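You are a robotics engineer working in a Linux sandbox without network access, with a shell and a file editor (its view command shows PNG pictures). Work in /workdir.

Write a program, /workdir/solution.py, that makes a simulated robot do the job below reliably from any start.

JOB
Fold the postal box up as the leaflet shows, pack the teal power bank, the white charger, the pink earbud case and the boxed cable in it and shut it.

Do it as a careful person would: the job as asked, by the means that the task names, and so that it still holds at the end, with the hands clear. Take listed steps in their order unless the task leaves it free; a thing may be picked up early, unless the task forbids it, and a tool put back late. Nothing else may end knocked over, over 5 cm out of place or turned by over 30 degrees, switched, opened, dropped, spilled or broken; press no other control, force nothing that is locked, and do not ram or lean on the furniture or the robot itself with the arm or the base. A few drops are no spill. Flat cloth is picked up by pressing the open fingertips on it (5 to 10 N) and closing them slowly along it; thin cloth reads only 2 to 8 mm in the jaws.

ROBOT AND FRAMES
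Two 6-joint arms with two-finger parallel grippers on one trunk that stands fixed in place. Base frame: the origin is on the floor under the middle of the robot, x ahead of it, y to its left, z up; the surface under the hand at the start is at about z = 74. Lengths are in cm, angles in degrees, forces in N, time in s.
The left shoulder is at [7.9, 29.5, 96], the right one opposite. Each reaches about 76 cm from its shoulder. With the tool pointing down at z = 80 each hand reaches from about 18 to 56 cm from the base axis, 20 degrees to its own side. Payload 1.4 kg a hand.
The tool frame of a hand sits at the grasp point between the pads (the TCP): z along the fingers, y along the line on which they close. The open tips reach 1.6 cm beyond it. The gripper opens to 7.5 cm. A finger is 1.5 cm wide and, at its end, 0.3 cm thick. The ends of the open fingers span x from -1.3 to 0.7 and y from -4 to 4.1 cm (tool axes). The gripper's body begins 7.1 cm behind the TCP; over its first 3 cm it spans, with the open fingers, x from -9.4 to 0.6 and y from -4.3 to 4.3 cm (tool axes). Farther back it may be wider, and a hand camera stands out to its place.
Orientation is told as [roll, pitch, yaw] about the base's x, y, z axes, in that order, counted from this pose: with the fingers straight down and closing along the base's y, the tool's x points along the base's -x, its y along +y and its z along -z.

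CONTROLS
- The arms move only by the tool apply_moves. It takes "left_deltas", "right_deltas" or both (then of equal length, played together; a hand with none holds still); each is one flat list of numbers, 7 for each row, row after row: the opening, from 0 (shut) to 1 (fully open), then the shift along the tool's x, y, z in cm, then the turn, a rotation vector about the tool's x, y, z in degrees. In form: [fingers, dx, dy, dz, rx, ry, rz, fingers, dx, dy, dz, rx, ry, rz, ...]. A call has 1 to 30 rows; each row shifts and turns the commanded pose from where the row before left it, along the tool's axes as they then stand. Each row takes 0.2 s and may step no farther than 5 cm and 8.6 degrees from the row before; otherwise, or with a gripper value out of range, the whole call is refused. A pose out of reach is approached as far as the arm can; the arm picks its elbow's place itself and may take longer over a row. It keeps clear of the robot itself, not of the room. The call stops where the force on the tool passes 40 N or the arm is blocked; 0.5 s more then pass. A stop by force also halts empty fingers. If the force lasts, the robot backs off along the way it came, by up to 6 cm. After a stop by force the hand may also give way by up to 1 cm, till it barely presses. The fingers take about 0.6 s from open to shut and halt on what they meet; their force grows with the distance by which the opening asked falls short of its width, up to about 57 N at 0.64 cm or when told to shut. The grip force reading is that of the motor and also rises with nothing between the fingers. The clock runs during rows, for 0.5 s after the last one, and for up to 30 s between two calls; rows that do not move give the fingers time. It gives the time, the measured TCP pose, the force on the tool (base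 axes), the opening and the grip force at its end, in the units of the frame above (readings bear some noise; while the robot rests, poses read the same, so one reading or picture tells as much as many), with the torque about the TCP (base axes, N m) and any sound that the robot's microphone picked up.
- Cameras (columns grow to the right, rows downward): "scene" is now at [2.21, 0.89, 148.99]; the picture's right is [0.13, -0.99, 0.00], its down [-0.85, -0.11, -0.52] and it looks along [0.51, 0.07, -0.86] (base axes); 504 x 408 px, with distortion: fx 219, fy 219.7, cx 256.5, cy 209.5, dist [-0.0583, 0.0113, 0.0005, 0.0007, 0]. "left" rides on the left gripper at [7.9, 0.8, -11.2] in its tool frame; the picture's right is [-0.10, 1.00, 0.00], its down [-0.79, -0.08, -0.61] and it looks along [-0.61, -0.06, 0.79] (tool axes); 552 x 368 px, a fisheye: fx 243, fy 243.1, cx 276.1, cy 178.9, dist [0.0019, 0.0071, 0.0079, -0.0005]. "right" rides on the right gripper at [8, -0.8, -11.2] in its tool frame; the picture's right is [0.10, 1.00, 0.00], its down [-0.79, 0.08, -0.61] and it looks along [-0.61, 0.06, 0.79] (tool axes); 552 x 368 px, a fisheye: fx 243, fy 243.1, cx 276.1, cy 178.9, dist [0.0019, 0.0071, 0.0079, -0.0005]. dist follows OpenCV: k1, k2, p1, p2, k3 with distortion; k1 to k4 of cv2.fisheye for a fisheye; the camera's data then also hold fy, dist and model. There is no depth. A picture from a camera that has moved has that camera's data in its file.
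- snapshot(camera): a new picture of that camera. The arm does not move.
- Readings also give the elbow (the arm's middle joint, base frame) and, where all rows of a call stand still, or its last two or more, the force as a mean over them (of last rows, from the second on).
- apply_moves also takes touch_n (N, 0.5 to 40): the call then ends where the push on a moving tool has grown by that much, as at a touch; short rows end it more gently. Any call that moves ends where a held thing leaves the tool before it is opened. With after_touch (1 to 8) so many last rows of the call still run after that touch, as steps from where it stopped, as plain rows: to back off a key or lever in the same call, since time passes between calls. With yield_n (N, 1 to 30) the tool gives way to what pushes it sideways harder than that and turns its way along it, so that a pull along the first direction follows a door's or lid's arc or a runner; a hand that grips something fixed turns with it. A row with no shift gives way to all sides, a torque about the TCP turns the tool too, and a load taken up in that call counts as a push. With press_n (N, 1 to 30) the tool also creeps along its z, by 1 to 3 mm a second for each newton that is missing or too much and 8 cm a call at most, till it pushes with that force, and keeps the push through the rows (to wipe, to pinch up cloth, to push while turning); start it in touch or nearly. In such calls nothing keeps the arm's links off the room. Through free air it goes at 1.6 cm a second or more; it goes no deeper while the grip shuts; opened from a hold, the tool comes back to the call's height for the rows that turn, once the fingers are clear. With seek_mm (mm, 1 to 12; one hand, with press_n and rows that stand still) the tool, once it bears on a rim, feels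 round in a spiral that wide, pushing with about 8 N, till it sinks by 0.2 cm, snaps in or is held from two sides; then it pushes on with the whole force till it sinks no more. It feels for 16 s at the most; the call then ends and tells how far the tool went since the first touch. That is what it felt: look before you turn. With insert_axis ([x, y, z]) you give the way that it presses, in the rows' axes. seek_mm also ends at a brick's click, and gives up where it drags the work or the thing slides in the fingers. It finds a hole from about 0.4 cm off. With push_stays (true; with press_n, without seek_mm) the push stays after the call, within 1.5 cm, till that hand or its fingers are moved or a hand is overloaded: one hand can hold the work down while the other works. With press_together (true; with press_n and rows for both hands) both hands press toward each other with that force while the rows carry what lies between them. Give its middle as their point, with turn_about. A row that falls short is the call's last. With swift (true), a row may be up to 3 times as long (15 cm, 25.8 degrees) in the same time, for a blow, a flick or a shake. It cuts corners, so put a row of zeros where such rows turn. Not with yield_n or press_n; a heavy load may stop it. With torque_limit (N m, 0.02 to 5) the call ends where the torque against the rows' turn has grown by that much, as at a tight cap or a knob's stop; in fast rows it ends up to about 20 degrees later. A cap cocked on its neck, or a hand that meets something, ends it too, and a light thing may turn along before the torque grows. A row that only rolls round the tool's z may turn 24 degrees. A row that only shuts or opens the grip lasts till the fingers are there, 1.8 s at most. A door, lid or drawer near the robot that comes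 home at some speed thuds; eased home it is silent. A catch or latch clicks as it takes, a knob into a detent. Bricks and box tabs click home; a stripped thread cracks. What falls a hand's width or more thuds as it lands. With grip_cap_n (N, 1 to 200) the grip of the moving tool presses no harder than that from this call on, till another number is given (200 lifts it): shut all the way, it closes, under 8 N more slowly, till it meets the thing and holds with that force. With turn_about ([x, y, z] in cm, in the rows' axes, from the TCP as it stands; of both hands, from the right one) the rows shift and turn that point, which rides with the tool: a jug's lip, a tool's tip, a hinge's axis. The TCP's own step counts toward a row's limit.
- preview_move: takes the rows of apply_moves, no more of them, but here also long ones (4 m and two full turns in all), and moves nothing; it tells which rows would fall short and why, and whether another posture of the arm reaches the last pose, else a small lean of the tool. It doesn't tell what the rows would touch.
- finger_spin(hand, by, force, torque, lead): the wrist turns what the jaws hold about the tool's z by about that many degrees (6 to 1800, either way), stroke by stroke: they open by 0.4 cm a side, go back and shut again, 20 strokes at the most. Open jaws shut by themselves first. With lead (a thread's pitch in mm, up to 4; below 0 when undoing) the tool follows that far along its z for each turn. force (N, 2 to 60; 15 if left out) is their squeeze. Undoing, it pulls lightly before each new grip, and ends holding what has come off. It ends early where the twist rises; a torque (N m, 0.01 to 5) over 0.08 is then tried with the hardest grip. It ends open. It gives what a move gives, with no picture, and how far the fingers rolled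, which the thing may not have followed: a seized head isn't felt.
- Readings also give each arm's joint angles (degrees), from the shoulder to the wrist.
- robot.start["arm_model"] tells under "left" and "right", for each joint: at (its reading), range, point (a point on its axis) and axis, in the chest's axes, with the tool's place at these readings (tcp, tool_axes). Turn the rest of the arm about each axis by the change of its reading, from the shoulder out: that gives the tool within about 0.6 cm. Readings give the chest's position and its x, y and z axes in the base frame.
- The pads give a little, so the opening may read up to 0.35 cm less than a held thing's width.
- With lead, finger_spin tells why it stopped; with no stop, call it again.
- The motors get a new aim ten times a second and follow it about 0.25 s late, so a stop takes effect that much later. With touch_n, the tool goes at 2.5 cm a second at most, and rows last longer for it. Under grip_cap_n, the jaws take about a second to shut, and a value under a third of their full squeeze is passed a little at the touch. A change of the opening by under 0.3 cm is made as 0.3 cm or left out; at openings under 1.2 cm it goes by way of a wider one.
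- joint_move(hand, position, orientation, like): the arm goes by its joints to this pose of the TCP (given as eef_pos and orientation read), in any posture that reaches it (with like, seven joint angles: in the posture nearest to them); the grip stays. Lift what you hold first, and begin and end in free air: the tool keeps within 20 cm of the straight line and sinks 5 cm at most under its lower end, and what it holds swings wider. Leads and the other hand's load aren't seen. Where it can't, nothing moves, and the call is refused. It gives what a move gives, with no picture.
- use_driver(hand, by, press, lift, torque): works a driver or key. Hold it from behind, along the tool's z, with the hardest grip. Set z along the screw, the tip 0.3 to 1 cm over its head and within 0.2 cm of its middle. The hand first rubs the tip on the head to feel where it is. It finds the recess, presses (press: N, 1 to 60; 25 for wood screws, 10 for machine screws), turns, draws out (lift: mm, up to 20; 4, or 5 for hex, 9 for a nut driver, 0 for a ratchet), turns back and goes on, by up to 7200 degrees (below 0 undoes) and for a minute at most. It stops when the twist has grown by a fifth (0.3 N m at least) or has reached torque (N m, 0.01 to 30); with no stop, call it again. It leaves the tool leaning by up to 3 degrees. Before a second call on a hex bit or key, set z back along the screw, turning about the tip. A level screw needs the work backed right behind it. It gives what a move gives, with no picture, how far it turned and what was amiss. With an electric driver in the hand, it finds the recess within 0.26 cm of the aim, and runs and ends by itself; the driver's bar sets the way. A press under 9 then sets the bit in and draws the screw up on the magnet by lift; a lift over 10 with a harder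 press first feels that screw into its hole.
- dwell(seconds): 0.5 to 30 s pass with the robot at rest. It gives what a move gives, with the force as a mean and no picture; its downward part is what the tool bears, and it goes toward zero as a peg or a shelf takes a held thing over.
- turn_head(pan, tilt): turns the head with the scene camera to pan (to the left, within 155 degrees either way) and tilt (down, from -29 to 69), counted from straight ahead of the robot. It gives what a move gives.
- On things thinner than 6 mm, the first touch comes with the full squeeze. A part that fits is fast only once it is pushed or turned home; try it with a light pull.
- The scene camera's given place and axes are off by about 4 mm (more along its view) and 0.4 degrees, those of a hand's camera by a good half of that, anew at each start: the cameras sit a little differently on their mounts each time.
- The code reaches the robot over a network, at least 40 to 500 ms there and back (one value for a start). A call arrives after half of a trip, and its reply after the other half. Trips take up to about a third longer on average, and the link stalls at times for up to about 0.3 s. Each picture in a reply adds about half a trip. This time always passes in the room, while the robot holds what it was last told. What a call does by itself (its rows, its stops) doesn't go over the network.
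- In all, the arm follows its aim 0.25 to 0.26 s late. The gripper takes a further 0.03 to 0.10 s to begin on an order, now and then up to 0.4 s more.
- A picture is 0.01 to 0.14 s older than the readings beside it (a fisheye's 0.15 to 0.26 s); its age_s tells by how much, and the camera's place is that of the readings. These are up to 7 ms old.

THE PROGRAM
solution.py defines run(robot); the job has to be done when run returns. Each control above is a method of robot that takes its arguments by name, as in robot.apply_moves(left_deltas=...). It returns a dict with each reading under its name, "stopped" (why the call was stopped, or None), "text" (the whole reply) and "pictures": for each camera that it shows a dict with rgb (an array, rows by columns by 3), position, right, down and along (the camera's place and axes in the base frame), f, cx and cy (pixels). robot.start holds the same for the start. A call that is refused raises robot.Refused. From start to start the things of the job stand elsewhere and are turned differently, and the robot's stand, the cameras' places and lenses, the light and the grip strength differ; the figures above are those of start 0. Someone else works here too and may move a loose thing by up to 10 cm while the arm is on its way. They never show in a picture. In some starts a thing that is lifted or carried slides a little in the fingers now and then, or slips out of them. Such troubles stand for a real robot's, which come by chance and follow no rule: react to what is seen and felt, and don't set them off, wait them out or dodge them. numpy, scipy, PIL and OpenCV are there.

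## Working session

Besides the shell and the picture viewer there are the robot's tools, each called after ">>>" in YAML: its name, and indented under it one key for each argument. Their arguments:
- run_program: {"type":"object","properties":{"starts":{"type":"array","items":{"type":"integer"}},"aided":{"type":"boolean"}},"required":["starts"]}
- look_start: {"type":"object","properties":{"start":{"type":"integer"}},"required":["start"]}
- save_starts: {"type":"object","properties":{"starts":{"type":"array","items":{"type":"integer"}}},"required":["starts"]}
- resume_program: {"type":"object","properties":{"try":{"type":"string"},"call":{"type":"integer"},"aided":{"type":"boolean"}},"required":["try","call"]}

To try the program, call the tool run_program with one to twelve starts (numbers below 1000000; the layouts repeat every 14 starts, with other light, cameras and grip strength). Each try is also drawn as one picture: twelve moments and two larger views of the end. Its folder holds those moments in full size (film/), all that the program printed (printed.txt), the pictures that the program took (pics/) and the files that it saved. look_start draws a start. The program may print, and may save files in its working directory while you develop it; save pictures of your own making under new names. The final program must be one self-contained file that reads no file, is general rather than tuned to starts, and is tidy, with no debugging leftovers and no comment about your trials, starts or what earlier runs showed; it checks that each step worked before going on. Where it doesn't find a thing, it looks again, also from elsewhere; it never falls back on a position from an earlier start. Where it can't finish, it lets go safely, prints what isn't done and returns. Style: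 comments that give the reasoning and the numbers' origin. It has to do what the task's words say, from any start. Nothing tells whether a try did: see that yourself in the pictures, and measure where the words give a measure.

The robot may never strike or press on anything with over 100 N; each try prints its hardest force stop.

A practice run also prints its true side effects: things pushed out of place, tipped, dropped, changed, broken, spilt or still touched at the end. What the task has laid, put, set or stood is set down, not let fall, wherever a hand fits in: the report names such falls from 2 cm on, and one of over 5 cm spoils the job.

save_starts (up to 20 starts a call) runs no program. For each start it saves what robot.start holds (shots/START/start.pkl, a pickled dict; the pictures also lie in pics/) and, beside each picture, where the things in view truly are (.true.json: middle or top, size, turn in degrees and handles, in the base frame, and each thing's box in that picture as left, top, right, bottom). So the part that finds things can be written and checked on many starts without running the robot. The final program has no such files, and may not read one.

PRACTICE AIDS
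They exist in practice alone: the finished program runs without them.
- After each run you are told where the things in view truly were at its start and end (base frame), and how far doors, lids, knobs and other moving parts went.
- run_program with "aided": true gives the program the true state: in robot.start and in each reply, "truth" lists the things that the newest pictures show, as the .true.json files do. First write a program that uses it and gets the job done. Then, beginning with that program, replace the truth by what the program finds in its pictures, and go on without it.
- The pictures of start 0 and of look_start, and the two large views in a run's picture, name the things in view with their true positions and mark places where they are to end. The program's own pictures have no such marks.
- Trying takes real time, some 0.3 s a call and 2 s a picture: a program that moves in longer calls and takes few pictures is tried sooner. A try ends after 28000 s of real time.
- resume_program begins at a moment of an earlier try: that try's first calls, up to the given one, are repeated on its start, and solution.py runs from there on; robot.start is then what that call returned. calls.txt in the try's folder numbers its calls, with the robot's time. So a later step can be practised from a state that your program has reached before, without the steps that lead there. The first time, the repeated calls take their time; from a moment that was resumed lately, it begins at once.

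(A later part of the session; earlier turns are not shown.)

```bash
cd /workdir; cat src/b_see.py
```

```text
# ---------------------------------------------------------------- the blank
# Its own frame: origin on the table under the middle of the floor panel, u across (away
# from the robot), v along it toward the front wall, z up. Sizes in cm, read off rectified
# pictures of the flat blank. A panel: parent, a point of its crease, outward way, outline.

CARD = 0.27
FRONT, BACK, HIGH = 8.64, -8.68, 4.95       # the floor's creases; the height of the lid's


def mirrored(half):
    return half + [(-u, v) for u, v in reversed(half)]


PANELS = {
    'floor': (None, (0, 0), (0, 1), mirrored([(9.15, -8.68), (9.15, 8.64)])),
    'front wall': ('floor', (0, 8.64), (0, 1), mirrored([(9.3, 8.64), (9.3, 13.44)])),
    'wall top': ('front wall', (0, 13.44), (0, 1), mirrored([(9.0, 13.44), (9.0, 14.12)])),
    'inner wall': ('wall top', (0, 14.12), (0, 1), mirrored(
        [(9.0, 14.12), (8.67, 18.62), (6.8, 18.62), (6.6, 18.95), (3.6, 18.95), (3.4, 18.62)])),
    'back wall': ('floor', (0, -8.68), (0, -1), mirrored([(9.3, -8.68), (9.3, -13.49)])),
    'lid': ('back wall', (0, -13.49), (0, -1), mirrored([(8.85, -13.49), (8.85, -29.8)])),
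    'tuck': ('lid', (0, -29.8), (0, -1), mirrored([(8.35, -29.8), (7.1, -33.9)])),
}
for _end, _s in (('near', -1), ('far', 1)):
    for _name, _parent, _crease, _out, _outline in (
            ('side', 'floor', (9.15, 0), (_s, 0), [(9.15, -8.4), (14.0, -8.4), (14.0, 8.3), (9.15, 8.3)]),
            ('front ear', _end + ' side', (11.6, 8.31), (0, 1),
             [(9.6, 8.3), (13.85, 8.3), (13.85, 12.1), (12.8, 14.2), (9.6, 14.2)]),
            ('back ear', _end + ' side', (11.6, -8.31), (0, -1),
             [(9.6, -8.4), (13.85, -8.4), (13.85, -12.0), (12.8, -14.0), (9.6, -14.0)]),
            ('wing', 'lid', (8.74, -22.5), (_s, 0),
             [(8.74, -14.15), (10.25, -14.9), (11.25, -16.0), (12.7, -18.6), (12.7, -27.67), (8.74, -29.1)])):
        PANELS[f'{_end} {_name}'] = (_parent, (_s * _crease[0], _crease[1]), _out,
                                     [(_s * u, v) for u, v in _outline])


def rim(outline, step=0.7):
    """Points round a flat outline, at half the card's thickness, and their tangents."""
    corners = np.array([(u, v, CARD / 2) for u, v in outline])
    points, tangents = [], []
    for a, b in zip(corners, np.roll(corners, -1, axis=0)):
        n = max(1, round(np.linalg.norm(b - a) / step))
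        points += [a + (b - a) * (i + 0.5) / n for i in range(n)]
        tangents += [unit(b - a)] * n
    return np.array(points), np.array(tangents)


RIMS = {name: rim(panel[3]) for name, panel in PANELS.items()}
OWNER = np.concatenate([[name] * len(RIMS[name][0]) for name in PANELS])
SPLITS = np.flatnonzero(OWNER[1:] != OWNER[:-1]) + 1
CREASED = np.concatenate([abs((RIMS[name][0][:, :2] - crease) @ out) < 0.12 for name, (_, crease, out, _) in PANELS.items()])
FLAT_RIMS = np.concatenate([points for points, _ in RIMS.values()])
# a crease counts once, with its flap
DOUBLE = (OWNER == 'floor') | ~CREASED & (distance.cdist(FLAT_RIMS, FLAT_RIMS[CREASED & (OWNER != 'floor')]).min(axis=1) < 0.36)

# The things to pack. Length, width and height (of the charger, without its prongs) and how much
# of each corner is cut off; then the place on the box's floor: u, v and the heading of the long
# side. The places keep clear of the wings and the tuck flap, which come down inside the walls,
# and leave gaps for the fingers. Last, the hue as a window of angles, and the least saturation.
ITEMS = {'teal power bank': ((9.2, 5.6, 2.0, 0.5), (2.7, -3.3, 180), (165, 199, 0.35)),
         'white charger': ((5.4, 3.6, 2.0, 0.3), (-5., -2.9, 90), None),
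         'pink earbud case': ((5.6, 4.4, 2.1, 0.9), (-4., 3.9, 180), (300, 355, 0.22)),
         'boxed cable': ((7.0, 4.8, 1.8, 0.), (3.5, 3.2, 180), (69, 100, 0.5))}
TRAY = 0.7              # the tray's height


def about(axis, angle):
    return turn(np.multiply.outer(angle, axis))


class Blank:
    """Where the blank is believed to lie, how far each crease is bent, and how far it is
    tipped over the floor's front edge. With arrays for numbers it is many guesses at once."""

    def __init__(self, x, y, yaw, bent=None, tilt=0.):
        self.x, self.y, self.yaw, self.tilt = x, y, yaw, tilt
        self.bent = dict(bent or dict.fromkeys(PANELS, 0.))
        self.R = about(Z, yaw) @ about(-X, tilt)
        self.origin = np.stack([x, y, TABLE + 0 * x], -1) + FRONT * (about(Z, yaw) - self.R)[..., 1]

    def axes(self):
        return self.R

    def world(self, point):
        return np.asarray(point, float) @ self.R.T + self.origin

    def local(self, point):
        return (point - self.origin) @ self.R

    def frames(self):
        """For each panel, the turn and shift that take flat coordinates to the base frame."""
        frames = {None: (self.R, self.origin)}
        for name, (parent, crease, out, _) in PANELS.items():
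            R, t = frames[parent]
            pivot, bend = np.array([*crease, CARD / 2]), about([out[1], -out[0], 0], self.bent[name])
            frames[name] = (R @ bend, t + (R @ (pivot - bend @ pivot)[..., None])[..., 0])
        return frames

    def rims(self):
        """The points of all panels' rims, their tangents and the panels' normals, in the base frame."""
        frames, parts = self.frames(), []
        for name, (points, tangents) in RIMS.items():
            R, t = frames[name][0].swapaxes(-1, -2), frames[name][1][..., None, :]
            parts.append((points @ R + t, tangents @ R, (0 * points + Z) @ R))
        return [np.concatenate(part, axis=-2) for part in zip(*parts)]

    def hides(self, eye, points):
        """Whether some panel stands between the eye and each point."""
        hidden, frames = np.zeros(len(points), bool), self.frames()
        for name, panel in PANELS.items():
            R, t = frames[name]
            start, rays = (eye - t) @ R, (points - eye) @ R
            share = (CARD / 2 - start[2]) / (rays[:, 2] + 1e-9)
            hit, corners = start[:2] + share[:, None] * rays[:, :2], cv2.convexHull(np.float32(panel[3]))[:, 0]
            inward = unit(np.roll(corners, -1, axis=0) - corners)[:, ::-1] * [-1, 1]
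            hidden |= ((share > 0) & ((1 - share) * abs(rays[:, 2]) > 0.2)
                       & (np.sum((hit[:, None] - corners) * inward, axis=2).min(axis=1) > -0.1))
        return hidden


# ---------------------------------------------------------------- pictures

APEX = (0.46, 0.19)      # where a fingertip's point shows: tool x, and y beyond the pad
COARSE = 4               # pixels to a cell where whole silhouettes are compared


def sample(image, uv, order=1):
    return ndimage.map_coordinates(image, [uv[..., 1], uv[..., 0]], order=order)


def grid(xs, ys, z):
    return np.stack(np.meshgrid(xs, ys, [z], indexing='ij'), -1)[:, :, 0].astype(float)


class View:
    """One picture. A hand's camera rides on the tool, whose true pose differs from the one
    read by a turn `skew` (degrees) about the TCP and a shift `slip` (cm); the camera sits
    `mount` (cm, tool axes) off its given place. `tints` gathers the table's colour as this
    camera renders it; `limbs` are points of the arms that may be in the way."""

    def __init__(self, picture, tints, limbs=(), tool=None, opening=SPAN, skew=(0, 0, 0), slip=(0, 0, 0), mount=(0, 0, 0)):
        self.picture, self.tool, self.opening = picture, tool, opening
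        self.limbs = limbs  #D
        self.skew, self.slip, self.mount = (np.array(v, float) for v in (skew, slip, mount))
        self.rgb = np.asarray(picture['rgb'], np.float32)
        log = np.log(cv2.GaussianBlur(self.rgb, (0, 0), 0.9) + 2)
        self.light, self.open = log.mean(axis=2), self.open_pixels()
        # log(red / green) and log(green / blue) ignore shadows
        red, yellow = log[..., 0] - log[..., 1], log[..., 1] - log[..., 2]
        uv = self.project(grid(np.arange(33, 57), np.arange(-36, 37), TABLE))
        spots = np.array([sample(image, uv, 0) for image in (red, yellow, self.light, self.open)]).reshape(4, -1).T
        spots = spots[(abs(spots[:, 0] - 0.04) < 0.07) & (abs(spots[:, 1] - 0.135) < 0.085) & (spots[:, 2] > 4) & (spots[:, 3] > 0)]
        if len(spots) > 80:
            tints.append(np.median(spots[:, :2], axis=0))
        tint = np.median(tints, axis=0) if tints else (0.04, 0.135)
        self.red, self.yellow = red - tint[0], yellow - tint[1]
        # lit card lies 0.14 and 0.16 from the table, shaded card up to thrice as far the same way
        astray = abs(self.yellow - 1.25 * self.red)
        self.card = (np.clip((self.red + self.yellow - 0.04) / 0.22, 0, 1) * np.clip(3 - 10 * astray, 0, 1)
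                     * np.clip(3 * (self.light - np.log(12)), 0, 1))
        # fine detail, which is strongest on the card's corrugated edges
        self.busy = cv2.GaussianBlur(abs(self.light - cv2.GaussianBlur(self.light, (0, 0), 2)), (0, 0), 1.5)
        # within 7 cm of an arm, only card and table can be trusted to be what they seem
        self.armless = np.ones_like(self.open)
        for point in limbs:
            size = picture['f'] * 7 / np.linalg.norm(point - self.camera()[0])
            cv2.circle(self.armless, np.int32(self.project(point[None])[0].clip(-2000, 2000)), int(size), 0, -1)
        table = (abs(self.red) < 0.06) & (abs(self.yellow) < 0.07) & (self.light > np.log(40))
        self.clear = np.maximum(np.maximum(self.card, table), self.armless * (astray < 0.3)) * self.open

    def camera(self):
        axes = np.array([self.picture[k] for k in ('right', 'down', 'along')], float).T
        place = np.array(self.picture['position'], float)
        if self.tool is None:
            return place, axes
        E = turn(self.skew)
        return self.tool[0] + self.slip + E @ (place - self.tool[0] + self.tool[1] @ self.mount), E @ axes

    def project(self, points):
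        place, axes = self.camera()
        c, k = self.picture, self.picture['dist']
        x, y, z = np.moveaxis((points - place[..., None, :]) @ axes, -1, 0)
        if c['model'] == 'fisheye':
            r = np.maximum(np.hypot(x, y), 1e-9)
            angle = np.arctan2(r, z)
            a2 = np.minimum(angle**2, 2.)
            gain = angle / r * (1 + a2 * (k[0] + a2 * (k[1] + a2 * (k[2] + a2 * k[3]))))
            x, y = x * gain, y * gain
        else:
            x, y = x / np.maximum(z, 1.), y / np.maximum(z, 1.)
            r2 = np.minimum(x * x + y * y, 4.)
            gain = 1 + r2 * (k[0] + r2 * (k[1] + r2 * k[4]))
            x, y = (x * gain + 2 * k[2] * x * y + k[3] * (r2 + 2 * x * x),
                    y * gain + k[2] * (r2 + 2 * y * y) + 2 * k[3] * x * y)
        return np.stack([c['f'] * x + c['cx'], c['fy'] * y + c['cy']], axis=-1)

    def on_tool(self, points):
        return self.tool[0] + self.slip + np.array(points, float) @ (turn(self.skew) @ self.tool[1]).T

    def open_pixels(self):
        """1 where the picture shows the room, 0 on its border and on the camera's own gripper."""
        mask = np.zeros(self.rgb.shape[:2], np.float32)
        mask[3:-3, 3:-3] = 1
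        if self.tool is not None:
            rows, columns = np.indices(mask.shape) - np.array([self.picture['cy'], self.picture['cx']])[:, None, None]
            mask[(np.hypot(rows, columns) > 266) | (rows > 66) & (abs(columns) < 160)] = 0
            for side in (-1, 1):
                # a finger is a wedge that grows from its tip to 10 cm by 2 cm at its root
                wedge = [(x, side * (self.opening / 2 + y), TIP + 0.15 - depth) for depth in (0, 2, 5, 9)
                         for x in (0.9, -0.2 - depth) for y in (-0.15, 0.5 + 0.22 * depth)]
                cv2.fillConvexPoly(mask, cv2.convexHull(np.int32(self.project(self.on_tool(wedge)).round())), 0)
        return mask

    def find_mount(self):
        """The camera's offset on the open gripper, from where the fingertips show; or None."""
        tips = self.on_tool([[APEX[0], s * (self.opening / 2 + APEX[1]), TIP] for s in (-1, 1)])
        found = []
        for u, v in self.project(tips):
            patch = cv2.resize(cv2.getRectSubPix(self.rgb.mean(axis=2), (40, 40), (u, v + 6)), (160, 160))
            dark, bright = np.percentile(patch[110:], 15), np.median(patch[:20])
            labels, _ = ndimage.label(patch < (dark + bright) / 2)
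            rows, columns = np.nonzero(labels == np.argmax(np.bincount(labels[140:].ravel())[1:]) + 1) if labels[140:].any() else ((), ())
            if bright < dark + 25 or len(rows) == 0 or rows.min() < 8:
                return None
            top = rows < rows.min() + 10
            found.append([u + (columns[top].mean() - 79.5) / 4, v + 6 + (rows[top].mean() - 79.5) / 4])
        axes = turn(self.skew) @ self.tool[1]
        J = np.stack([(self.project(tips - 0.1 * a) - self.project(tips)).ravel() / 0.1 for a in axes.T], axis=1)
        miss = (found - self.project(tips)).ravel()
        offset = np.linalg.solve(J.T @ J + 2 * np.eye(3), J.T @ miss)
        return self.mount + offset if np.abs(miss - J @ offset).max() < 1.2 else None


def silhouette(uv, shape, scale=1):
    """The pixels that the panels cover, given those of their rims' points."""
    mask = np.zeros(shape, np.uint8)
    for part in np.split(np.int32(16 * ((uv + 0.5) / scale - 0.5)), SPLITS):
        cv2.fillPoly(mask, [part], 1, shift=4)
    return mask


def search(score, spread, seed=0):
    """Where `score` is highest: guesses are drawn round zero, then round the best of each
    draw (the cross-entropy method)."""
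    random, mean, cover = np.random.default_rng(seed), 0. * spread, np.diag(spread**2.)
    for _ in range(12):
        guesses = random.multivariate_normal(mean, cover, 64)
        best = guesses[np.argsort(-score(guesses))[:10]]
        cover, mean = 0.45 * cover + 0.55 * np.cov(best.T) + 0.3 * np.outer(*[best.mean(axis=0) - mean] * 2), best.mean(axis=0)
    return mean


class Marks:
    """The rim points that a picture should show: on the silhouette, as an edge against other
    card, or as a dark line (a flat crease, or a sheet seen edge-on)."""

    def __init__(self, view, blank):
        (points, tangents, normals), eye = blank.rims(), view.camera()[0]
        uv = view.project(points)
        covered = silhouette(uv, view.light.shape)
        keep = np.flatnonzero(~DOUBLE & (sample(view.open, uv, 0) > 0))
        keep = keep[~blank.hides(eye, points[keep])]
        points, tangents, normals, uv = points[keep], tangents[keep], normals[keep], uv[keep]
        across = unit(view.project(points + 0.2 * tangents) - uv)[:, ::-1] * [1, -1]
        ahead, behind = (np.any([sample(covered, uv + k * s * across, 0) for k in (3, 6)], axis=0) for s in (1, -1))
        across *= np.where(ahead, -1, 1)[:, None]
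        thick = np.sum((view.project(points + normals * CARD / 2) - uv) * across, axis=1)
        width = abs(np.sum((view.project(points + 0.45 * np.cross(normals, tangents)) - uv) * across, axis=1))
        self.view, self.index, self.across, self.cut = view, keep, across, ~CREASED[keep]
        self.outer, self.thin = ahead ^ behind, ~ahead & ~behind
        flat = ahead & behind & ~self.cut & np.array([abs(blank.bent[name]) < 12 for name in OWNER[keep]], bool)
        self.line = np.where(self.thin, abs(thick) + 3, width * flat)
        # a silhouette runs along the card's outermost face, a crease along the nearer one
        self.face = np.where(self.outer, np.sign(thick), np.sign(np.sum((eye - points) * normals, axis=1)) * ~self.cut * ~self.thin)
        self.uv = uv + (thick * self.face)[:, None] * across
        # crowded marks, as on an edge seen end-on, say no more than one every few pixels
        crowd = np.maximum(1 - distance.cdist(uv, uv) / 7, 0).sum(axis=1)
        # the wall top's two creases lie too close together to tell apart
        faint = flat & ((width < 2.2) | np.isin(OWNER[keep], ('wall top', 'inner wall')))
        self.weight = np.where(self.outer | self.thin, 1, 0.6) * ~faint / crowd

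    def offsets(self, blank):
        """How far along their normals the marks move for other guesses."""
        points, _, normals = (part[..., self.index, :] for part in blank.rims())
        return np.sum((self.view.project(points + normals * self.face[:, None] * CARD / 2) - self.uv) * self.across, axis=-1)

    def match(self, reach):
        """How far along its normal each mark finds its edge or line, and how clearly (0 to 1);
        the latter is NaN where something dark is in the way."""
        offsets, normal = np.arange(-reach, reach + 1.), self.across[:, None]

        def profile(image, beside=0.):
            path = self.uv[:, None] + (np.arange(-reach - 3, reach + 4.) + beside)[..., None] * normal
            values = np.mean([sample(image, path + t * normal[..., ::-1] * [1, -1]) for t in (-2, 0, 2)], axis=0)
            threes = (values[:, :-2] + values[:, 1:-1] + values[:, 2:]) / 3
            return threes[:, :-4], values[:, 3:-3], threes[:, 4:]

        card, light, clear, busy = (profile(image) for image in (self.view.card, self.view.light, self.view.clear, self.view.busy))
        left, right = (profile(self.view.light, s * self.line[:, None])[1] for s in (-1, 1))
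        groove, inside = (left + right) / 2 - light[1] - 0.3 * abs(left - right), np.minimum(card[0], card[2]) > 0.6
        # a crease is some 6 % darker than the card on both sides, a wall 25 % or more
        step = np.select([kind[:, None] for kind in (self.outer, self.thin, self.line > 0, self.cut)], [
            (card[0] - card[2]) * np.minimum(2 * clear[2], 1), 2.5 * groove, 16 * groove * (groove < 0.2) * inside,
            (14 * busy[1] + abs(light[0] - light[2])) * inside], 4 * abs(light[0] - light[2]) * inside)
        at = np.argmax(np.minimum(step, 0.7 + 0.1 * step) * (1 - 0.4 * (offsets / reach)**2), axis=1)
        near = np.clip(at[:, None] + np.arange(-2, 3), 0, 2 * reach)
        top = np.take_along_axis(step, near, axis=1)
        weight = np.maximum(top - 0.6 * top.max(axis=1, keepdims=True), 1e-6)
        sure = np.clip(2.5 * top.max(axis=1) - 0.6, 0, 1)
        blocked = (sure < 0.5) & (np.minimum(clear[0], clear[2])[:, reach] < 0.4)
        return np.sum(weight * near, axis=1) / weight.sum(axis=1) - reach, np.where(blocked, np.nan, sure)

    def agreement(self):
        """The weight of the marks that lie on their edges, and of those that could."""
        miss, sure = self.match(3)
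        return np.nansum(self.weight * sure / (1 + (miss / 2)**4)), np.sum(self.weight[~np.isnan(sure)])


class Fit:
    """The blank as one picture shows it. `doubt` says how far each number of the `guess` may
    be off: 'place' (cm), 'yaw', 'tilt', the hand's 'skew' (degrees) and 'slip' (cm), and
    the creases by their names. All of these are searched and fitted together."""

    def __init__(self, view, guess, doubt):
        doubt = {'place': 1.5, 'yaw': 3, 'tilt': 0, 'skew': 1.5, 'slip': 0.3, **doubt}
        self.view, self.guess, self.names = view, guess, [name for name in PANELS if doubt.get(name)]
        self.start = np.array([0, 0, guess.yaw, guess.tilt, *view.skew, *view.slip, *(guess.bent[n] for n in self.names)])
        self.spread = np.array([doubt[k] for k in ['place'] * 2 + ['yaw', 'tilt'] + ['skew'] * 3 + ['slip'] * 3 + self.names], float)
        shape = np.array(view.card.shape[::-1]) // COARSE
        self.votes = cv2.resize(view.clear * (2 * view.card - 1), shape, interpolation=cv2.INTER_AREA)
        self.apart = ndimage.distance_transform_edt((view.card < 0.5) & (view.clear > 0.4))
        unknown, tries = np.flatnonzero(self.spread[10:] > 7), []
        small = [self.names[k] for k in unknown if self.names[k].endswith(('wing', 'ear'))]
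        # right fits match 0.75 to 0.9 of their marks; the worse the best so far, the wider the search
        for seed, (width, enough) in enumerate(((0, 1), (1.2, 0.8), (1.7, 0.76), (2.4, 0.68), (4, 0.62), (6, 0))):
            z = search(self.overlap, width * (self.spread > 0), seed) if width else np.zeros(len(self.start))
            z, _ = self.refine(z, (9, 5), small)
            if width and self.spread[1] > 0.5:
                z = self.scan(z, 1, 0.35)       # the silhouette says least along the box
            for k in unknown:
                z = self.scan(z, 10 + k, 3.5)
            z, blur = self.refine(z, (6, 4, 3))
            on, of = Marks(view, self.apply(z)).agreement()
            tries.append((1.4 * on - 0.4 * of + self.overlap(z[None])[0], on / max(of, 15), z, blur))
            _, self.share, z, blur = max(tries, key=lambda one: one[0])
            if self.share > enough:
                break
        self.blank, self.unsure = self.apply(z), dict(zip(self.names, (blur * self.spread)[10:]))

    def apply(self, z):
        """Set the view, and give the blank, that are `z` doubts away from the guess."""
        x = self.start + z * self.spread
        self.view.skew, self.view.slip = x[..., 4:7], x[..., 7:10]
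        place = [self.guess.x, self.guess.y] + x[..., :2] @ about(Z, self.guess.yaw)[:2, :2].T
        return Blank(*place.T, x.T[2], {**self.guess.bent, **dict(zip(self.names, x.T[10:]))}, x.T[3])

    def overlap(self, zs):
        """How well guesses explain the picture's card: by the area they cover and, as a sheet
        seen edge-on has none, by how close their rims keep to it."""
        uvs = self.view.project(self.apply(zs).rims()[0])
        area = np.array([self.votes[silhouette(uv, self.votes.shape, COARSE) > 0].sum() for uv in uvs])
        stray = np.minimum(sample(self.apart, uvs[:, ~DOUBLE], 0), 12).sum(axis=1)
        return area / 6 - stray / 40 - 3 * np.log(1 + zs**2 / 2).sum(axis=1)

    def scan(self, z, k, stride):
        """Try one number at all values that its doubt allows."""
        values = np.arange(-3.3, 3.3, stride / self.spread[k])
        values = values[abs(self.start[k] + values * self.spread[k] - 55) < 68]
        zs = np.tile(z, (1 + len(values), 1))
        zs[1:, k] = values
        edges = np.array([Marks(self.view, self.apply(trial)).agreement() for trial in zs]) @ [1.4, -0.4]
        return zs[np.argmax(edges + self.overlap(zs))]

    def refine(self, z, reaches, but=()):
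        """Pull the marks, `but` those of some flaps, onto the picture's edges. Also gives what
        is left of each doubt."""
        for reach in reaches:
            marks = Marks(self.view, self.apply(z))
            miss, sure = marks.match(reach)
            sure = np.nan_to_num(sure) * ~np.isin(OWNER[marks.index], but)
            moves = marks.offsets(self.apply(z + 0.02 * np.eye(len(z) + 1, len(z))))
            J, step = (moves[:-1] - moves[-1]).T / 0.02, 0 * z
            for scale in np.array([0.6, 0.4, 0.3, 0.3, 0.3]) * reach + 0.6:
                # neighbours err alike, so a mark counts as if it were good to 1.5 pixels only
                weight = marks.weight * sure / (1 + ((miss - J @ step) / scale)**2)**2 / 1.5**2
                prior = 1 / (1 + (z + step)**2 / 4)
                normal = J.T @ (J * weight[:, None]) + np.diag(prior)
                step = np.linalg.solve(normal, J.T @ (weight * miss) - prior * z)
            z = z + step
        return z, np.sqrt(np.diag(np.linalg.inv(normal)))


def table_edge(view, blank):
    """The x of the table's near edge: the last strong brightening on the way to the blank."""
    xs = np.arange(12, blank.x - 10, 0.25)
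    light = sample(view.light, view.project(grid(xs, np.arange(-30, 12), TABLE)))
    rise = np.median(light[6:] - light[:-6], axis=1)
    steps = np.flatnonzero((rise == ndimage.maximum_filter1d(rise, 15)) & (rise > 0.35))
    return xs[3 + steps[-1]] if len(steps) else blank.x - 14


def tray_outline(view):
    """Points round the blue tray."""
    spots = grid(np.arange(20, 90, 0.5), np.arange(-10, 55, 0.5), TABLE + 0.6)
    red, green, blue = (sample(view.rgb[..., k], view.project(spots)) for k in range(3))
    labels, count = ndimage.label(ndimage.binary_opening((blue > 1.6 * red) & (blue > 1.2 * green) & (green > 1.25 * red), iterations=1))
    if count == 0:
        raise Trouble('the tray is not to be seen')
    corners = cv2.boxPoints(cv2.minAreaRect(spots[labels == 1 + np.argmax(np.bincount(labels.ravel())[1:])][:, :2].astype(np.float32)))
    return np.linspace(corners, np.roll(corners, -1, axis=0), 30, axis=1).reshape(-1, 2)


def colour_votes(view, name):
    """For each pixel: 1 if it has a thing's colour, -1 if it has another, 0 if it can't tell."""
    red, yellow = view.red + 0.035, view.yellow + 0.115     # from white rather than from the table
    hue, saturation = np.degrees(np.arctan2(yellow, red)) % 360, np.hypot(red, yellow)
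    if ITEMS[name][2]:
        low, high, least = ITEMS[name][2]
        like = np.float32((hue > low) & (hue < high) & (saturation > least) & (view.light > np.log(18)))
        unlike = 1 - like
    else:
        # the charger's top outshines the table; its sides take on the colour of what it lies on
        bright = np.clip((view.light - np.percentile(view.light[view.open > 0], 85) + 0.55) / 0.6, 0, 1)
        like = np.float32(bright * (saturation < 0.075))
        unlike = 1. * ((saturation > 0.25) | (abs(view.red) < 0.04) & (abs(view.yellow) < 0.04) | (view.card > 0.8))
    like = cv2.morphologyEx(like, cv2.MORPH_CLOSE, np.ones((5, 5)))     # over the print
    return view.open * (like - unlike * (1 - like) * np.maximum(view.armless, view.light > np.log(70)))


def find_item(view, name, near, support):
    """Look for a thing within 13 cm of the points `near`. `support` tells the height of its
    foot at a place. Gives the middle of its foot and the heading of its long side, or None."""
    (length, width, height, cut), votes, eye = ITEMS[name][0], colour_votes(view, name), view.camera()[0]
    spots = grid(*(np.arange(min(along) - 15, max(along) + 15, 0.4) for along in np.transpose(near)), TABLE + 2.4)
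    like = np.maximum(sample(votes, view.project(spots)), 0)
    blobs = ndimage.gaussian_filter(like, 3) - ndimage.gaussian_filter(like, 9)
    blobs *= distance.cdist(spots.reshape(-1, 3)[:, :2], near).min(axis=1).reshape(blobs.shape) < 13
    peaks = (blobs == ndimage.maximum_filter(blobs, 11)) & (blobs > 0.15)
    corners = np.array([(a * (length / 2 - cut * k), b * (width / 2 - cut * (1 - k))) for a in (-1, 1) for b in (-1, 1) for k in (0, 1)])
    cell, found = 0.1, []
    for spot in spots[peaks][np.argsort(-blobs[peaks])[:3]]:
        # the picture as it falls on the plane of the thing's top
        top = support(spot) + height
        origin = (eye + (spot - eye) * (eye[2] - top) / (eye[2] - spot[2]))[:2] - 9
        plan = sample(votes, view.project(grid(*(origin[:, None] + np.arange(0, 18, cell)), top)))

        def covered(x, y, heading):
            rim = origin + 9 + [x, y] + corners @ about(Z, heading)[:2, :2].T
            foot = eye[:2] + (rim - eye[:2]) * (eye[2] - top) / (eye[2] - top + height)
            hull = cv2.convexHull(np.int32((np.r_[rim, foot] - origin)[:, ::-1] / cell + 0.5))
            return cv2.fillConvexPoly(np.zeros(plan.shape, np.uint8), hull, 1) > 0

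        def score(guesses):
            return np.array([plan[covered(*guess)].sum() for guess in guesses])

        # a squarish thing also fits fairly well when turned by a right angle
        tries = [base + search(lambda more: score(base + more), np.array([0.8, 0.8, 20])) for base in np.outer((0, 60, 120), Z)]
        best = tries[np.argmax(score(tries))]
        inside = covered(*best)
        beside = ndimage.binary_dilation(inside, iterations=12) & ~inside
        quality = min(plan[inside].mean(), 0.15 - plan[beside].mean())
        found.append((quality, np.array([*origin + 9 + best[:2], top - height]), best[2]))
    quality, *place = max(found, key=lambda one: one[0], default=(0,))
    ITEMLOG[:] = [round(float(one[0]), 2) for one in found]  #D
    return place if quality > (0.33 if view.tool is None else 0.5) else None
```

```bash
cd /workdir; cat src/c_move.py src/y_dev.py
```

```text
# ---------------------------------------------------------------- the arms

class Trouble(Exception):
    """A step that could not be done."""


class Arms:
    """Moves the hands to true poses. The readings come from the motors and are some degrees
    off, so each hand carries a correction that its camera keeps up to date."""

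    def __init__(self, robot):
        self.robot, self.reply = robot, dict(robot.start)
        self.aimed = {hand: self.read(hand) for hand in SHOULDER}
        self.opening = {hand: min(self.get(hand, 'gripper_width'), SPAN) for hand in SHOULDER}
        self.skew = {hand: np.zeros(3) for hand in SHOULDER}     # in the arm's upright plane
        self.slip = {hand: np.zeros(3) for hand in SHOULDER}
        self.mounts, self.lessons = ({hand: [] for hand in SHOULDER} for _ in range(2))
        self.tints = {camera: [] for camera in ('scene', *SHOULDER)}
        self.clicks, self.adrift = 0, set()

    def get(self, hand, reading):
        return np.array(self.reply[f'{hand}_{reading}'], float)

    def read(self, hand):
        angles = self.get(hand, 'orientation')
        return self.get(hand, 'eef_pos'), Rotation.from_euler('xyz', angles, degrees=True).as_matrix() @ DOWN

    @staticmethod
    def plane(hand, p, R):
        w = wrist(hand, p, R)
        return turn(Z * np.degrees(np.arctan2(w[1], w[0])))

    def true(self, hand, pose=None):
        p, R = pose or self.read(hand)
        return p + self.slip[hand], turn(self.plane(hand, p, R) @ self.skew[hand]) @ R

    def goal(self, hand):
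        """The true pose that the hand was last sent to."""
        return self.true(hand, self.aimed[hand])

    def asked(self, hand, p, R):
        """What the motors must read for the hand to be truly at a pose."""
        return p - self.slip[hand], turn(-self.plane(hand, p, R) @ self.skew[hand]) @ R

    def ease(self, hand, p, R, *_):
        return ease(hand, *self.asked(hand, p, R))

    def room(self, hand, p, R, *_):
        """Like `ease`, with each cm from the robot's other parts counting as 4 degrees."""
        other, pose = ('left' if hand == 'right' else 'right'), self.asked(hand, p, R)
        return min(ease(hand, *pose), 4 * gap(balls(hand, *pose), balls(other, *self.aimed[other])))

    def tip(self, hand):
        p, R = self.true(hand)
        return p + TIP * R[:, 2]

    def limbs(self, hand):
        """Points along an arm, from its shoulder to its fingers."""
        points = joints(hand, *self.read(hand))[2][0]
        return [*np.linspace(points[1], points[2], 5), *np.linspace(points[2], points[3], 5), *balls(hand, *self.read(hand))]

    def view(self, camera):
        self.reply.update(self.robot.dwell(seconds=0.5))    # the picture is older than its pose
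        picture = self.robot.snapshot(camera=camera)['pictures'][camera]
        limbs = [point for hand in SHOULDER if hand != camera for point in self.limbs(hand)]
        if camera == 'scene':
            return View(picture, self.tints[camera], limbs)
        tool, mounts = self.read(camera), self.mounts[camera]
        view = View(picture, self.tints[camera], limbs, tool, self.get(camera, 'gripper_width'),
                    self.plane(camera, *tool) @ self.skew[camera], self.slip[camera])
        mount = view.find_mount() if view.opening > SPAN - 0.2 else None
        if mount is not None:
            mounts.append(mount)
        if mounts:
            view.mount = np.median(mounts, axis=0)
        return view

    def learn(self, hand, view):
        self.skew[hand], self.slip[hand] = self.plane(hand, *view.tool).T @ view.skew, view.slip.copy()
        self.lessons[hand].append((self.skew[hand], self.slip[hand]))

    def recall(self, hand):
        """Go back to the hand's usual correction, so that errors don't pile up from look to look."""
        if self.lessons[hand]:
            self.skew[hand], self.slip[hand] = np.median(self.lessons[hand], axis=0)

    def move(self, paths, step=4.5, angle=8.3, still=0, holding=False, **options):
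        """Play lists of (position, axes, opening) waypoints, one list a hand. Gives None,
        or why the move ended early. Unless the hand is `holding` something, the robot's
        notice that a thing has left the jaws is no reason to end: flaps do that."""
        rows, legs_of_rows = {hand: [] for hand in paths}, []
        for k in range(max(map(len, paths.values()))):
            legs, count = {}, 1
            for hand, path in paths.items():
                p, R, opening = path[min(k, len(path) - 1)]
                # the gripper ignores or rounds up changes under 0.3 cm
                if opening is not None and (abs(opening - self.opening[hand]) > 0.305 or opening == 0):
                    self.opening[hand] = float(np.clip(opening, 0, SPAN))
                p, R = self.asked(hand, p, R)
                legs[hand] = p - self.aimed[hand][0], turn_of(self.aimed[hand][1].T @ R)
                count = max(count, int(np.ceil(np.linalg.norm(legs[hand][0]) / step - 1e-6)),
                            int(np.ceil(np.linalg.norm(legs[hand][1]) / angle - 1e-6)))
            legs_of_rows += [k] * count
            for hand, (shift, spin) in legs.items():
                for _ in range(count):
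                    p, R = self.aimed[hand]
                    rows[hand].append([self.opening[hand] / SPAN, *(R.T @ shift / count), *(spin / count)])
                    self.aimed[hand] = p + shift / count, R @ turn(spin / count)
        for hand in paths:
            rows[hand] += [[self.opening[hand] / SPAN, 0, 0, 0, 0, 0, 0]] * still
        for first in range(0, len(rows[hand]), 30):
            deltas = {hand + '_deltas': [float(x) for row in rows[hand][first:first + 30] for x in row] for hand in rows}
            self.reply.update(self.robot.apply_moves(**deltas, **options))
            self.clicks += sum(line.count('click') for line in self.reply['text'].split('\n') if 'heard' in line)
            short = [line for line in self.reply['text'].split('\n') if 'out of reach' in line]
            why = self.reply['stopped'] or (short[0] if short else None)
            if why:
                # the robot now counts its rows from where the hands have got to
                for hand in paths:
                    self.aimed[hand] = self.read(hand)
                self.adrift.update(paths)
                if 'left the tool' in why and not holding:
                    row = re.search(r'row (\d+)', why)
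                    k = legs_of_rows[min(first + int(row[1]) - 1, len(legs_of_rows) - 1) if row else -1]
                    return self.move({hand: path[min(k, len(path) - 1):] for hand, path in paths.items()},
                                     step, angle, still, True, **options)
                stopnote(why)  #D
                return why
        return None

    def settle(self, hand, p, R, opening, lag=0., **options):
        """Go to a pose in free air, asking for as much more as the soft joints fall short by.
        Gives that extra, which also suits poses near by."""
        for _ in range(3):
            stopped = self.move({hand: [(p + lag, R, opening)]}, step=1.5, **options)
            miss = p - self.true(hand)[0]
            if stopped or np.linalg.norm(miss) < 0.2:
                break
            lag = lag + 0.8 * np.clip(miss, -1, 1)
        return lag

    def shift(self, hand, by, opening=None, **options):
        p, R = self.goal(hand)
        return self.move({hand: [(p + by, R, opening)]}, **options)

    def raised(self, hand, p, R, clear):
        """The pose lifted till both fingertips are `clear` cm over the table; where the arm
        can't do that, the hand tilts its wrist toward the shoulder."""
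        tip = p + TIP * R[:, 2]
        for tilt in range(0, 61, 4):
            S = turn(-tilt * self.plane(hand, p, R)[:, 1]) @ R
            q = tip - TIP * S[:, 2] + max(0., TABLE + clear + SPAN / 2 * abs(S[2, 1]) - tip[2]) * Z
            if self.ease(hand, q, S) > 4:
                return q, S
        return q + TIP * (S[:, 2] - R[:, 2]), R

    def route(self, hand, p, R, opening, clear):
        """Waypoints to a pose that keep the fingertips `clear` cm over the table on the way."""
        ends = [self.raised(hand, *pose, clear) for pose in (self.goal(hand), (p, R))]
        rolls = [joints(hand, *pose)[0][5] for pose in ends]
        if abs(rolls[0] - rolls[1]) > 100:
            # the shortest turn might run into the last joint's stop
            middle = (ends[0][0] + ends[1][0]) / 2
            spin = np.mean(rolls) * (-1 if hand == 'right' else 1)
            ends.insert(1, self.raised(hand, middle, self.plane(hand, middle, DOWN) @ turn(Z * spin) @ DOWN, clear))
        path = [(*ends[0], None)]
        for (p0, R0), (p1, R1) in zip(ends, ends[1:]):
            path += [(*self.raised(hand, (p0 + p1) / 2, R0 @ turn(turn_of(R0.T @ R1) / 2), clear), opening), (p1, R1, opening)]
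        return path + [(p, R, opening)]

    def travel(self, hand, p, R, opening, clear=9., **options):
        if hand in self.adrift:
            # After a stop under load the robot's aim differs from the reading by up to 1 cm.
            # A joint move, in free air, names the aim outright.
            self.move({hand: [(*self.raised(hand, *self.goal(hand), clear), None)]})
            self.adrift.discard(hand)
            position, axes = self.aimed[hand] = self.read(hand)
            try:
                self.reply.update(self.robot.joint_move(
                    hand=hand, position=position.tolist(),
                    orientation=Rotation.from_matrix(axes @ DOWN).as_euler('xyz', degrees=True).tolist()))
            except self.robot.Refused:
                pass
        return self.move({hand: self.route(hand, p, R, opening, clear)}, **options)


np.set_printoptions(suppress=True, linewidth=200)
TRUTH = {}; DEV = {'n': 0, 'draw': True, 'quiet': False}
CALL = 0; LAST = [None]; ITEMLOG = []
def log(*a):
    a = [x.round(1) if isinstance(x, np.ndarray) else x for x in a]
    if DEV.get('loud', True): print(*a)
    with open('detail.txt', 'a') as f: print(*a, file=f)
def quietly(*a):
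    with open('detail.txt', 'a') as f: print(*a, file=f)
def brief(*a):
    if not DEV.get('loud', True): print(*a, end=' ', flush=True)
def stage(job, name):
    savestate(job)
    log(f'== {name} call {job.robot.calls}'); brief(f"\n[{''.join(w[0] for w in name.split()) if ' ' in name else name}@{job.robot.calls}]")
def tname(n):
    return {'tuck': 'lid flap', 'floor': ''}.get(n, n.replace('near', 'right').replace('far', 'left').replace('wing', 'lid wing'))
def tell(*names):
    return ','.join(f"{TRUTH[tname(n)]['now']:.0f}" + '?' * (TRUTH[tname(n)]['call'] < DEV['spy'].calls - 3) if tname(n) in TRUTH else '?' for n in names)
def tall(tag=''):
    b = TRUTH.get('postal box')
    log('  ', tag, b and (b['centre'], round(b['yaw'] % 360 - 180), b['tilt']), {n: round(TRUTH[tname(n)]['now']) for n in PANELS if tname(n) in TRUTH and abs(TRUTH[tname(n)]['now']) > 1})
class Spy:
    def __init__(s, r): s.r = r; s.start = r.start; s.Refused = r.Refused; s.calls = 0; s.take(r.start); DEV['spy'] = s
    def take(s, rd):
        tr = rd.get('truth') or []
        new = {t['name'].replace('postal box ', ''): t for t in (tr['things'] if isinstance(tr, dict) else tr)}
        for t in new.values(): t['call'] = getattr(s, 'calls', 0)
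        TRUTH.update(new)
        if 'lid' in new and 'back wall' not in new and 'postal box' in TRUTH:
            b = TRUTH['postal box']; B = true_blank(); q = (np.array(new['lid']['centre']) - b['centre']) @ B.R; l = new['lid']['now']
            TRUTH['back wall'] = dict(now=np.degrees(np.arctan2(q[2], BACK - q[1]) - np.arctan2(8.15 * sin(l), 4.81 + 8.15 * cos(l))), call=new['lid']['call'])
        for l in rd.get('text', '').split('\n'):
            if 'sound' in l or 'click' in l or 'thud' in l: log('   HEARD', l[:100])
        return rd
    def __getattr__(s, k):
        def f(**kw):
            s.calls += 1
            if s.calls > DEV.get('maxcalls', 9999): brief('MAXCALLS'); raise SystemExit
            return s.take(getattr(s.r, k)(**kw))
        return f
def drawn(view, blank):
    im = view.rgb[:, :, ::-1].astype(np.uint8).copy()
    m = Marks(view, blank); miss, sure = m.match(3)
    for q, d, f, o in zip(m.uv, miss, sure, m.outer):
        cv2.circle(im, (int(round(q[0])), int(round(q[1]))), 1, (255, 0, 255) if np.isnan(f) else ((0, 255, 0) if o else (255, 255, 0)) if f > 0.4 and abs(d) < 2 else (0, 0, 255), -1)
    return im
def seen(cam, view, fit, guess, doubt):
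    import pickle
    DEV['n'] += 1; b = TRUTH.get('postal box'); blank = fit.blank; now = DEV['spy'].calls
    fresh = {n: TRUTH[tname(n)]['now'] for n in PANELS if tname(n) in TRUTH and TRUTH[tname(n)]['call'] >= now - 1}
    err = (np.array([blank.x, blank.y, blank.yaw]) - [(t := true_blank()).x, t.y, t.yaw]).round(1) if b and b['call'] >= now - 1 else np.zeros(3)
    off = [f'{n} {blank.bent[n]:.0f}/{fresh[n]:.0f}' for n in fresh if abs(blank.bent[n] - fresh[n]) > 5 or doubt.get(n, 0) > 7]
    log(f"  v{DEV['n']} {cam[0]} c{now} {fit.share:.2f} at {blank.x:.1f},{blank.y:.1f},{blank.yaw:.0f}" + (f' t{blank.tilt:.0f}' if blank.tilt else '') + f" err{err}", *([view.skew.round(1), view.slip.round(1)] if view.tool else []), *off)
    if fit.share < 0.62 or abs(err[:2]).max() > 2: brief(f"<v{DEV['n']} {fit.share:.2f} {abs(err[:2]).max():.1f}>")
    if DEV['draw']:
        cv2.imwrite(f"v{DEV['n']:03d}.jpg", drawn(view, blank))
        as_dict = lambda B: dict(x=B.x, y=B.y, yaw=B.yaw, bent=dict(B.bent), tilt=B.tilt)
        pickle.dump(dict(picture=small(view.picture), cam=cam, call=now, who=callers(), tool=view.tool, opening=view.opening, skew=view.skew, slip=view.slip, mount=view.mount, limbs=view.limbs,
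                         blank=as_dict(blank), guess=as_dict(guess), doubt=doubt, start=fit.start, share=fit.share, truth=fresh, box=b), open(f"v{DEV['n']:03d}.pkl", 'wb'))
def itemnote(job, name, place, view):
    import pickle
    t = TRUTH.get(name)
    if place is not None and ITEMLOG == ['old']: return
    (log if place else quietly)('   item', name[:5], ITEMLOG, *([place[0].round(1), round(place[1])] if place else ['NO']), *([t['centre'], round(t['yaw'] + 90), t['tilt'] or ''] if t else []))
    ITEMLOG[:] = ['old']
    if DEV.get('lastview') is not view:
        DEV['lastview'] = view; DEV['n'] += 1
        pickle.dump(dict(picture=small(view.picture), tool=view.tool, opening=view.opening, skew=view.skew, slip=view.slip, mount=view.mount, limbs=view.limbs, tag=name, truth=dict(TRUTH)), open(f"i{DEV['n']:03d}.pkl", 'wb'))
def devsteps(robot, job, steps):
    DEV.update(OPTIONS)
    names = [f.__name__ for f, _ in steps]
    if CALL: DEV['skip survey'] = not DEV.get('survey'); DEV['maxcalls'] += CALL
    job = resumed(robot, call=CALL) if CALL else Job(Spy(robot))
    keep = names[names.index(DEV.get('first', names[0])):names.index(DEV.get('last', names[-1])) + 1]
    return job, [(getattr(job, n), u) for n, (_, u) in zip(names, steps) if n in keep]
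def setback(job, trouble):
    log('SETBACK', trouble, job.robot.calls); DEV['setbacks'] = DEV.get('setbacks', 0) + 1
    if DEV['setbacks'] > DEV.get('maxsetbacks', 1): finale(job); raise SystemExit
def finale(job):
    job.robot.snapshot(camera='scene')
    if TRUTH: print('END', job.robot.calls, tell('front wall', 'back wall', 'lid', 'tuck', 'near wing', 'far wing'))
def from_truth(job):
    for c in ('scene', 'left', 'right'): job.robot.snapshot(camera=c)
    b = TRUTH['postal box']
    job.blank = true_blank(); job.blank.bent = ({n: TRUTH[tname(n)]['now'] if tname(n) in TRUTH else 0. for n in PANELS})

NOTE = []
def note(foot):
    a, h = foot.arms, foot.hand
    if DEV.get('steps'): a.robot.snapshot(camera=h)
    NOTE.append(f"r{foot.roll:.0f}:{tell(*DEV['flap'].split(',')) if DEV.get('steps') else ''} S{foot.squeeze():.0f} w{a.get(h, 'gripper_width'):.1f}" + (f" N{foot.felt():.0f}" if abs(foot.felt() - foot.push) > 4 else ''))
def peek(job):
    job.robot.snapshot(camera='right'); job.robot.snapshot(camera='scene')
def cheat(job):
    job.robot.snapshot(camera='right'); job.robot.snapshot(camera='scene')
    for n in PANELS:
        if tname(n) in TRUTH: job.blank.bent[n] = TRUTH[tname(n)]['now']

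def stopnote(t):
    import inspect
    if 'as much as' in t: return log('   touch')
    who = '<'.join(f.function for f in inspect.stack()[2:5])
    t = t.replace('out of reach, approached as far as the arm can', 'OOR').replace('(1 is at the shoulder)', '').replace('the force on the tool passed its limit at', 'force').split('(the readings')[0]
    log('   STOP', who + ' ' + t[:110]); brief('STOP', who.split('<')[0], t.split('the arm ')[-1].replace('would meet the ', '')[:22] if 'OOR' in t else t[-28:]); DEV['stops'] = DEV.get('stops', 0) + 1
    if DEV['stops'] > DEV.get('maxstops', 2): log(*NOTE); raise SystemExit

def resumed(robot, run=None, call=None):
    job = Job(Spy(robot)); from_truth(job); DEV.update(quiet=True)
    job.robot.calls += call
    d = [d for d in STATES if d['calls'] <= call][-1]
    job.edge, job.tray = d['edge'], np.array(d['tray']); a = job.arms
    if len(job.tray) < 10:
        corners = np.array([[32.8, 17.8], [63.3, 8.3], [67.5, 21.6], [37, 31.2]]); job.tray = np.linspace(corners, np.roll(corners, -1, axis=0), 30, axis=1).reshape(-1, 2)
    for h in SHOULDER: a.skew[h], a.slip[h], a.mounts[h] = np.array(d['skew'][h]), np.array(d['slip'][h]), [np.array(m) for m in d['mount'][h]]
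    job.blank.bent = {**d['bent']}
    if DEV.get('cheat', True): cheat(job)
    for h in SHOULDER: a.lessons[h] = [(a.skew[h], a.slip[h])] if a.skew[h].any() else []
    if d.get('taken'):
        job.taken, job.grip, job.held = tuple(d['taken']), tuple(np.array(g) for g in d['grip']), Blank(*d['held'][:3], None, d['held'][3]); a.opening['left'] = 0.
    return job
def savestate(job):
    import json; a = job.arms
    if job.edge is None: return
    with open('states.txt', 'a') as f: print(json.dumps(dict(calls=job.robot.calls, taken=job.taken, grip=job.held and [g.round(4).tolist() for g in job.grip], held=job.held and [float(v) for v in (job.held.x, job.held.y, job.held.yaw, job.held.tilt)], edge=float(job.edge), tray=job.tray.round(1).tolist(), bent={k: round(float(v)) for k, v in job.blank.bent.items()},
        skew={h: a.skew[h].round(2).tolist() for h in SHOULDER}, slip={h: a.slip[h].round(2).tolist() for h in SHOULDER}, mount={h: [np.median(a.mounts[h], axis=0).round(2).tolist()] if a.mounts[h] else [] for h in SHOULDER})), file=f)
def state(job, tag=''):
    if not DEV.get('states'): return
    job.robot.snapshot(camera='left'); job.robot.snapshot(camera='right'); a = job.arms
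    p, R = a.true('left'); t = job.blank.local(p + R @ [0, -a.get('left', 'gripper_width') / 2, TIP]) - [0, 8.64, 0]
    log(tag, tell('front wall', 'wall top', 'inner wall'), tabat(), '|', tell('near side', 'far side'), '|', tell('near front ear', 'far front ear'), t[1:].round(1), a.get('left', 'ft_force').round(), f"w{a.get('left', 'gripper_width'):.1f} g{a.get('left', 'grip_force'):.0f}", *([TRUTH['postal box']['centre'][:2], TRUTH['postal box']['tilt']] if DEV.get('box') != (str(TRUTH['postal box']['centre'][:2]), TRUTH['postal box']['tilt']) else []))
    DEV['box'] = str(TRUTH['postal box']['centre'][:2]), TRUTH['postal box']['tilt']

def lidstate(job, tag=''):
    if not DEV.get('lids'): return
    for c in ('scene', 'left', 'right'): job.robot.snapshot(camera=c)
    b = TRUTH['postal box']; a = job.arms
    log(tag, tell('back wall', 'lid', 'tuck'), '|', tell('near wing', 'far wing'), '|', tell('near back ear', 'far back ear'), a.get('right', 'ft_force').round(), a.get('left', 'ft_force').round(), b['centre'][:2], round(b['yaw'] % 360 - 180), b['tilt'] or '')
def small(p):
    return {**p, 'rgb': cv2.imencode('.png', np.asarray(p['rgb'], np.uint8))[1]}
def callers():
    import inspect
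    return [f.function for f in inspect.stack()[2:7]]

def tabat():
    f, a, b = (TRUTH[n]['now'] for n in ('front wall', 'wall top', 'inner wall'))
    return f"tab {4.8 * cos(f) + .68 * cos(f + a) + 4.83 * cos(f + a + b):.2f}" if a + b > 150 else ''

def true_blank(B=None):
    b = TRUTH['postal box']; yaw = b['yaw'] % 360 - 180; tilt = float(b['tilt']) if b['tilt'] > 2.5 else 0.
    c = np.array(b['centre']) - Blank(0, 0, yaw, None, tilt).world([0, 0, CARD / 2])
    return Blank(c[0], c[1], yaw, B and B.bent, tilt)
```

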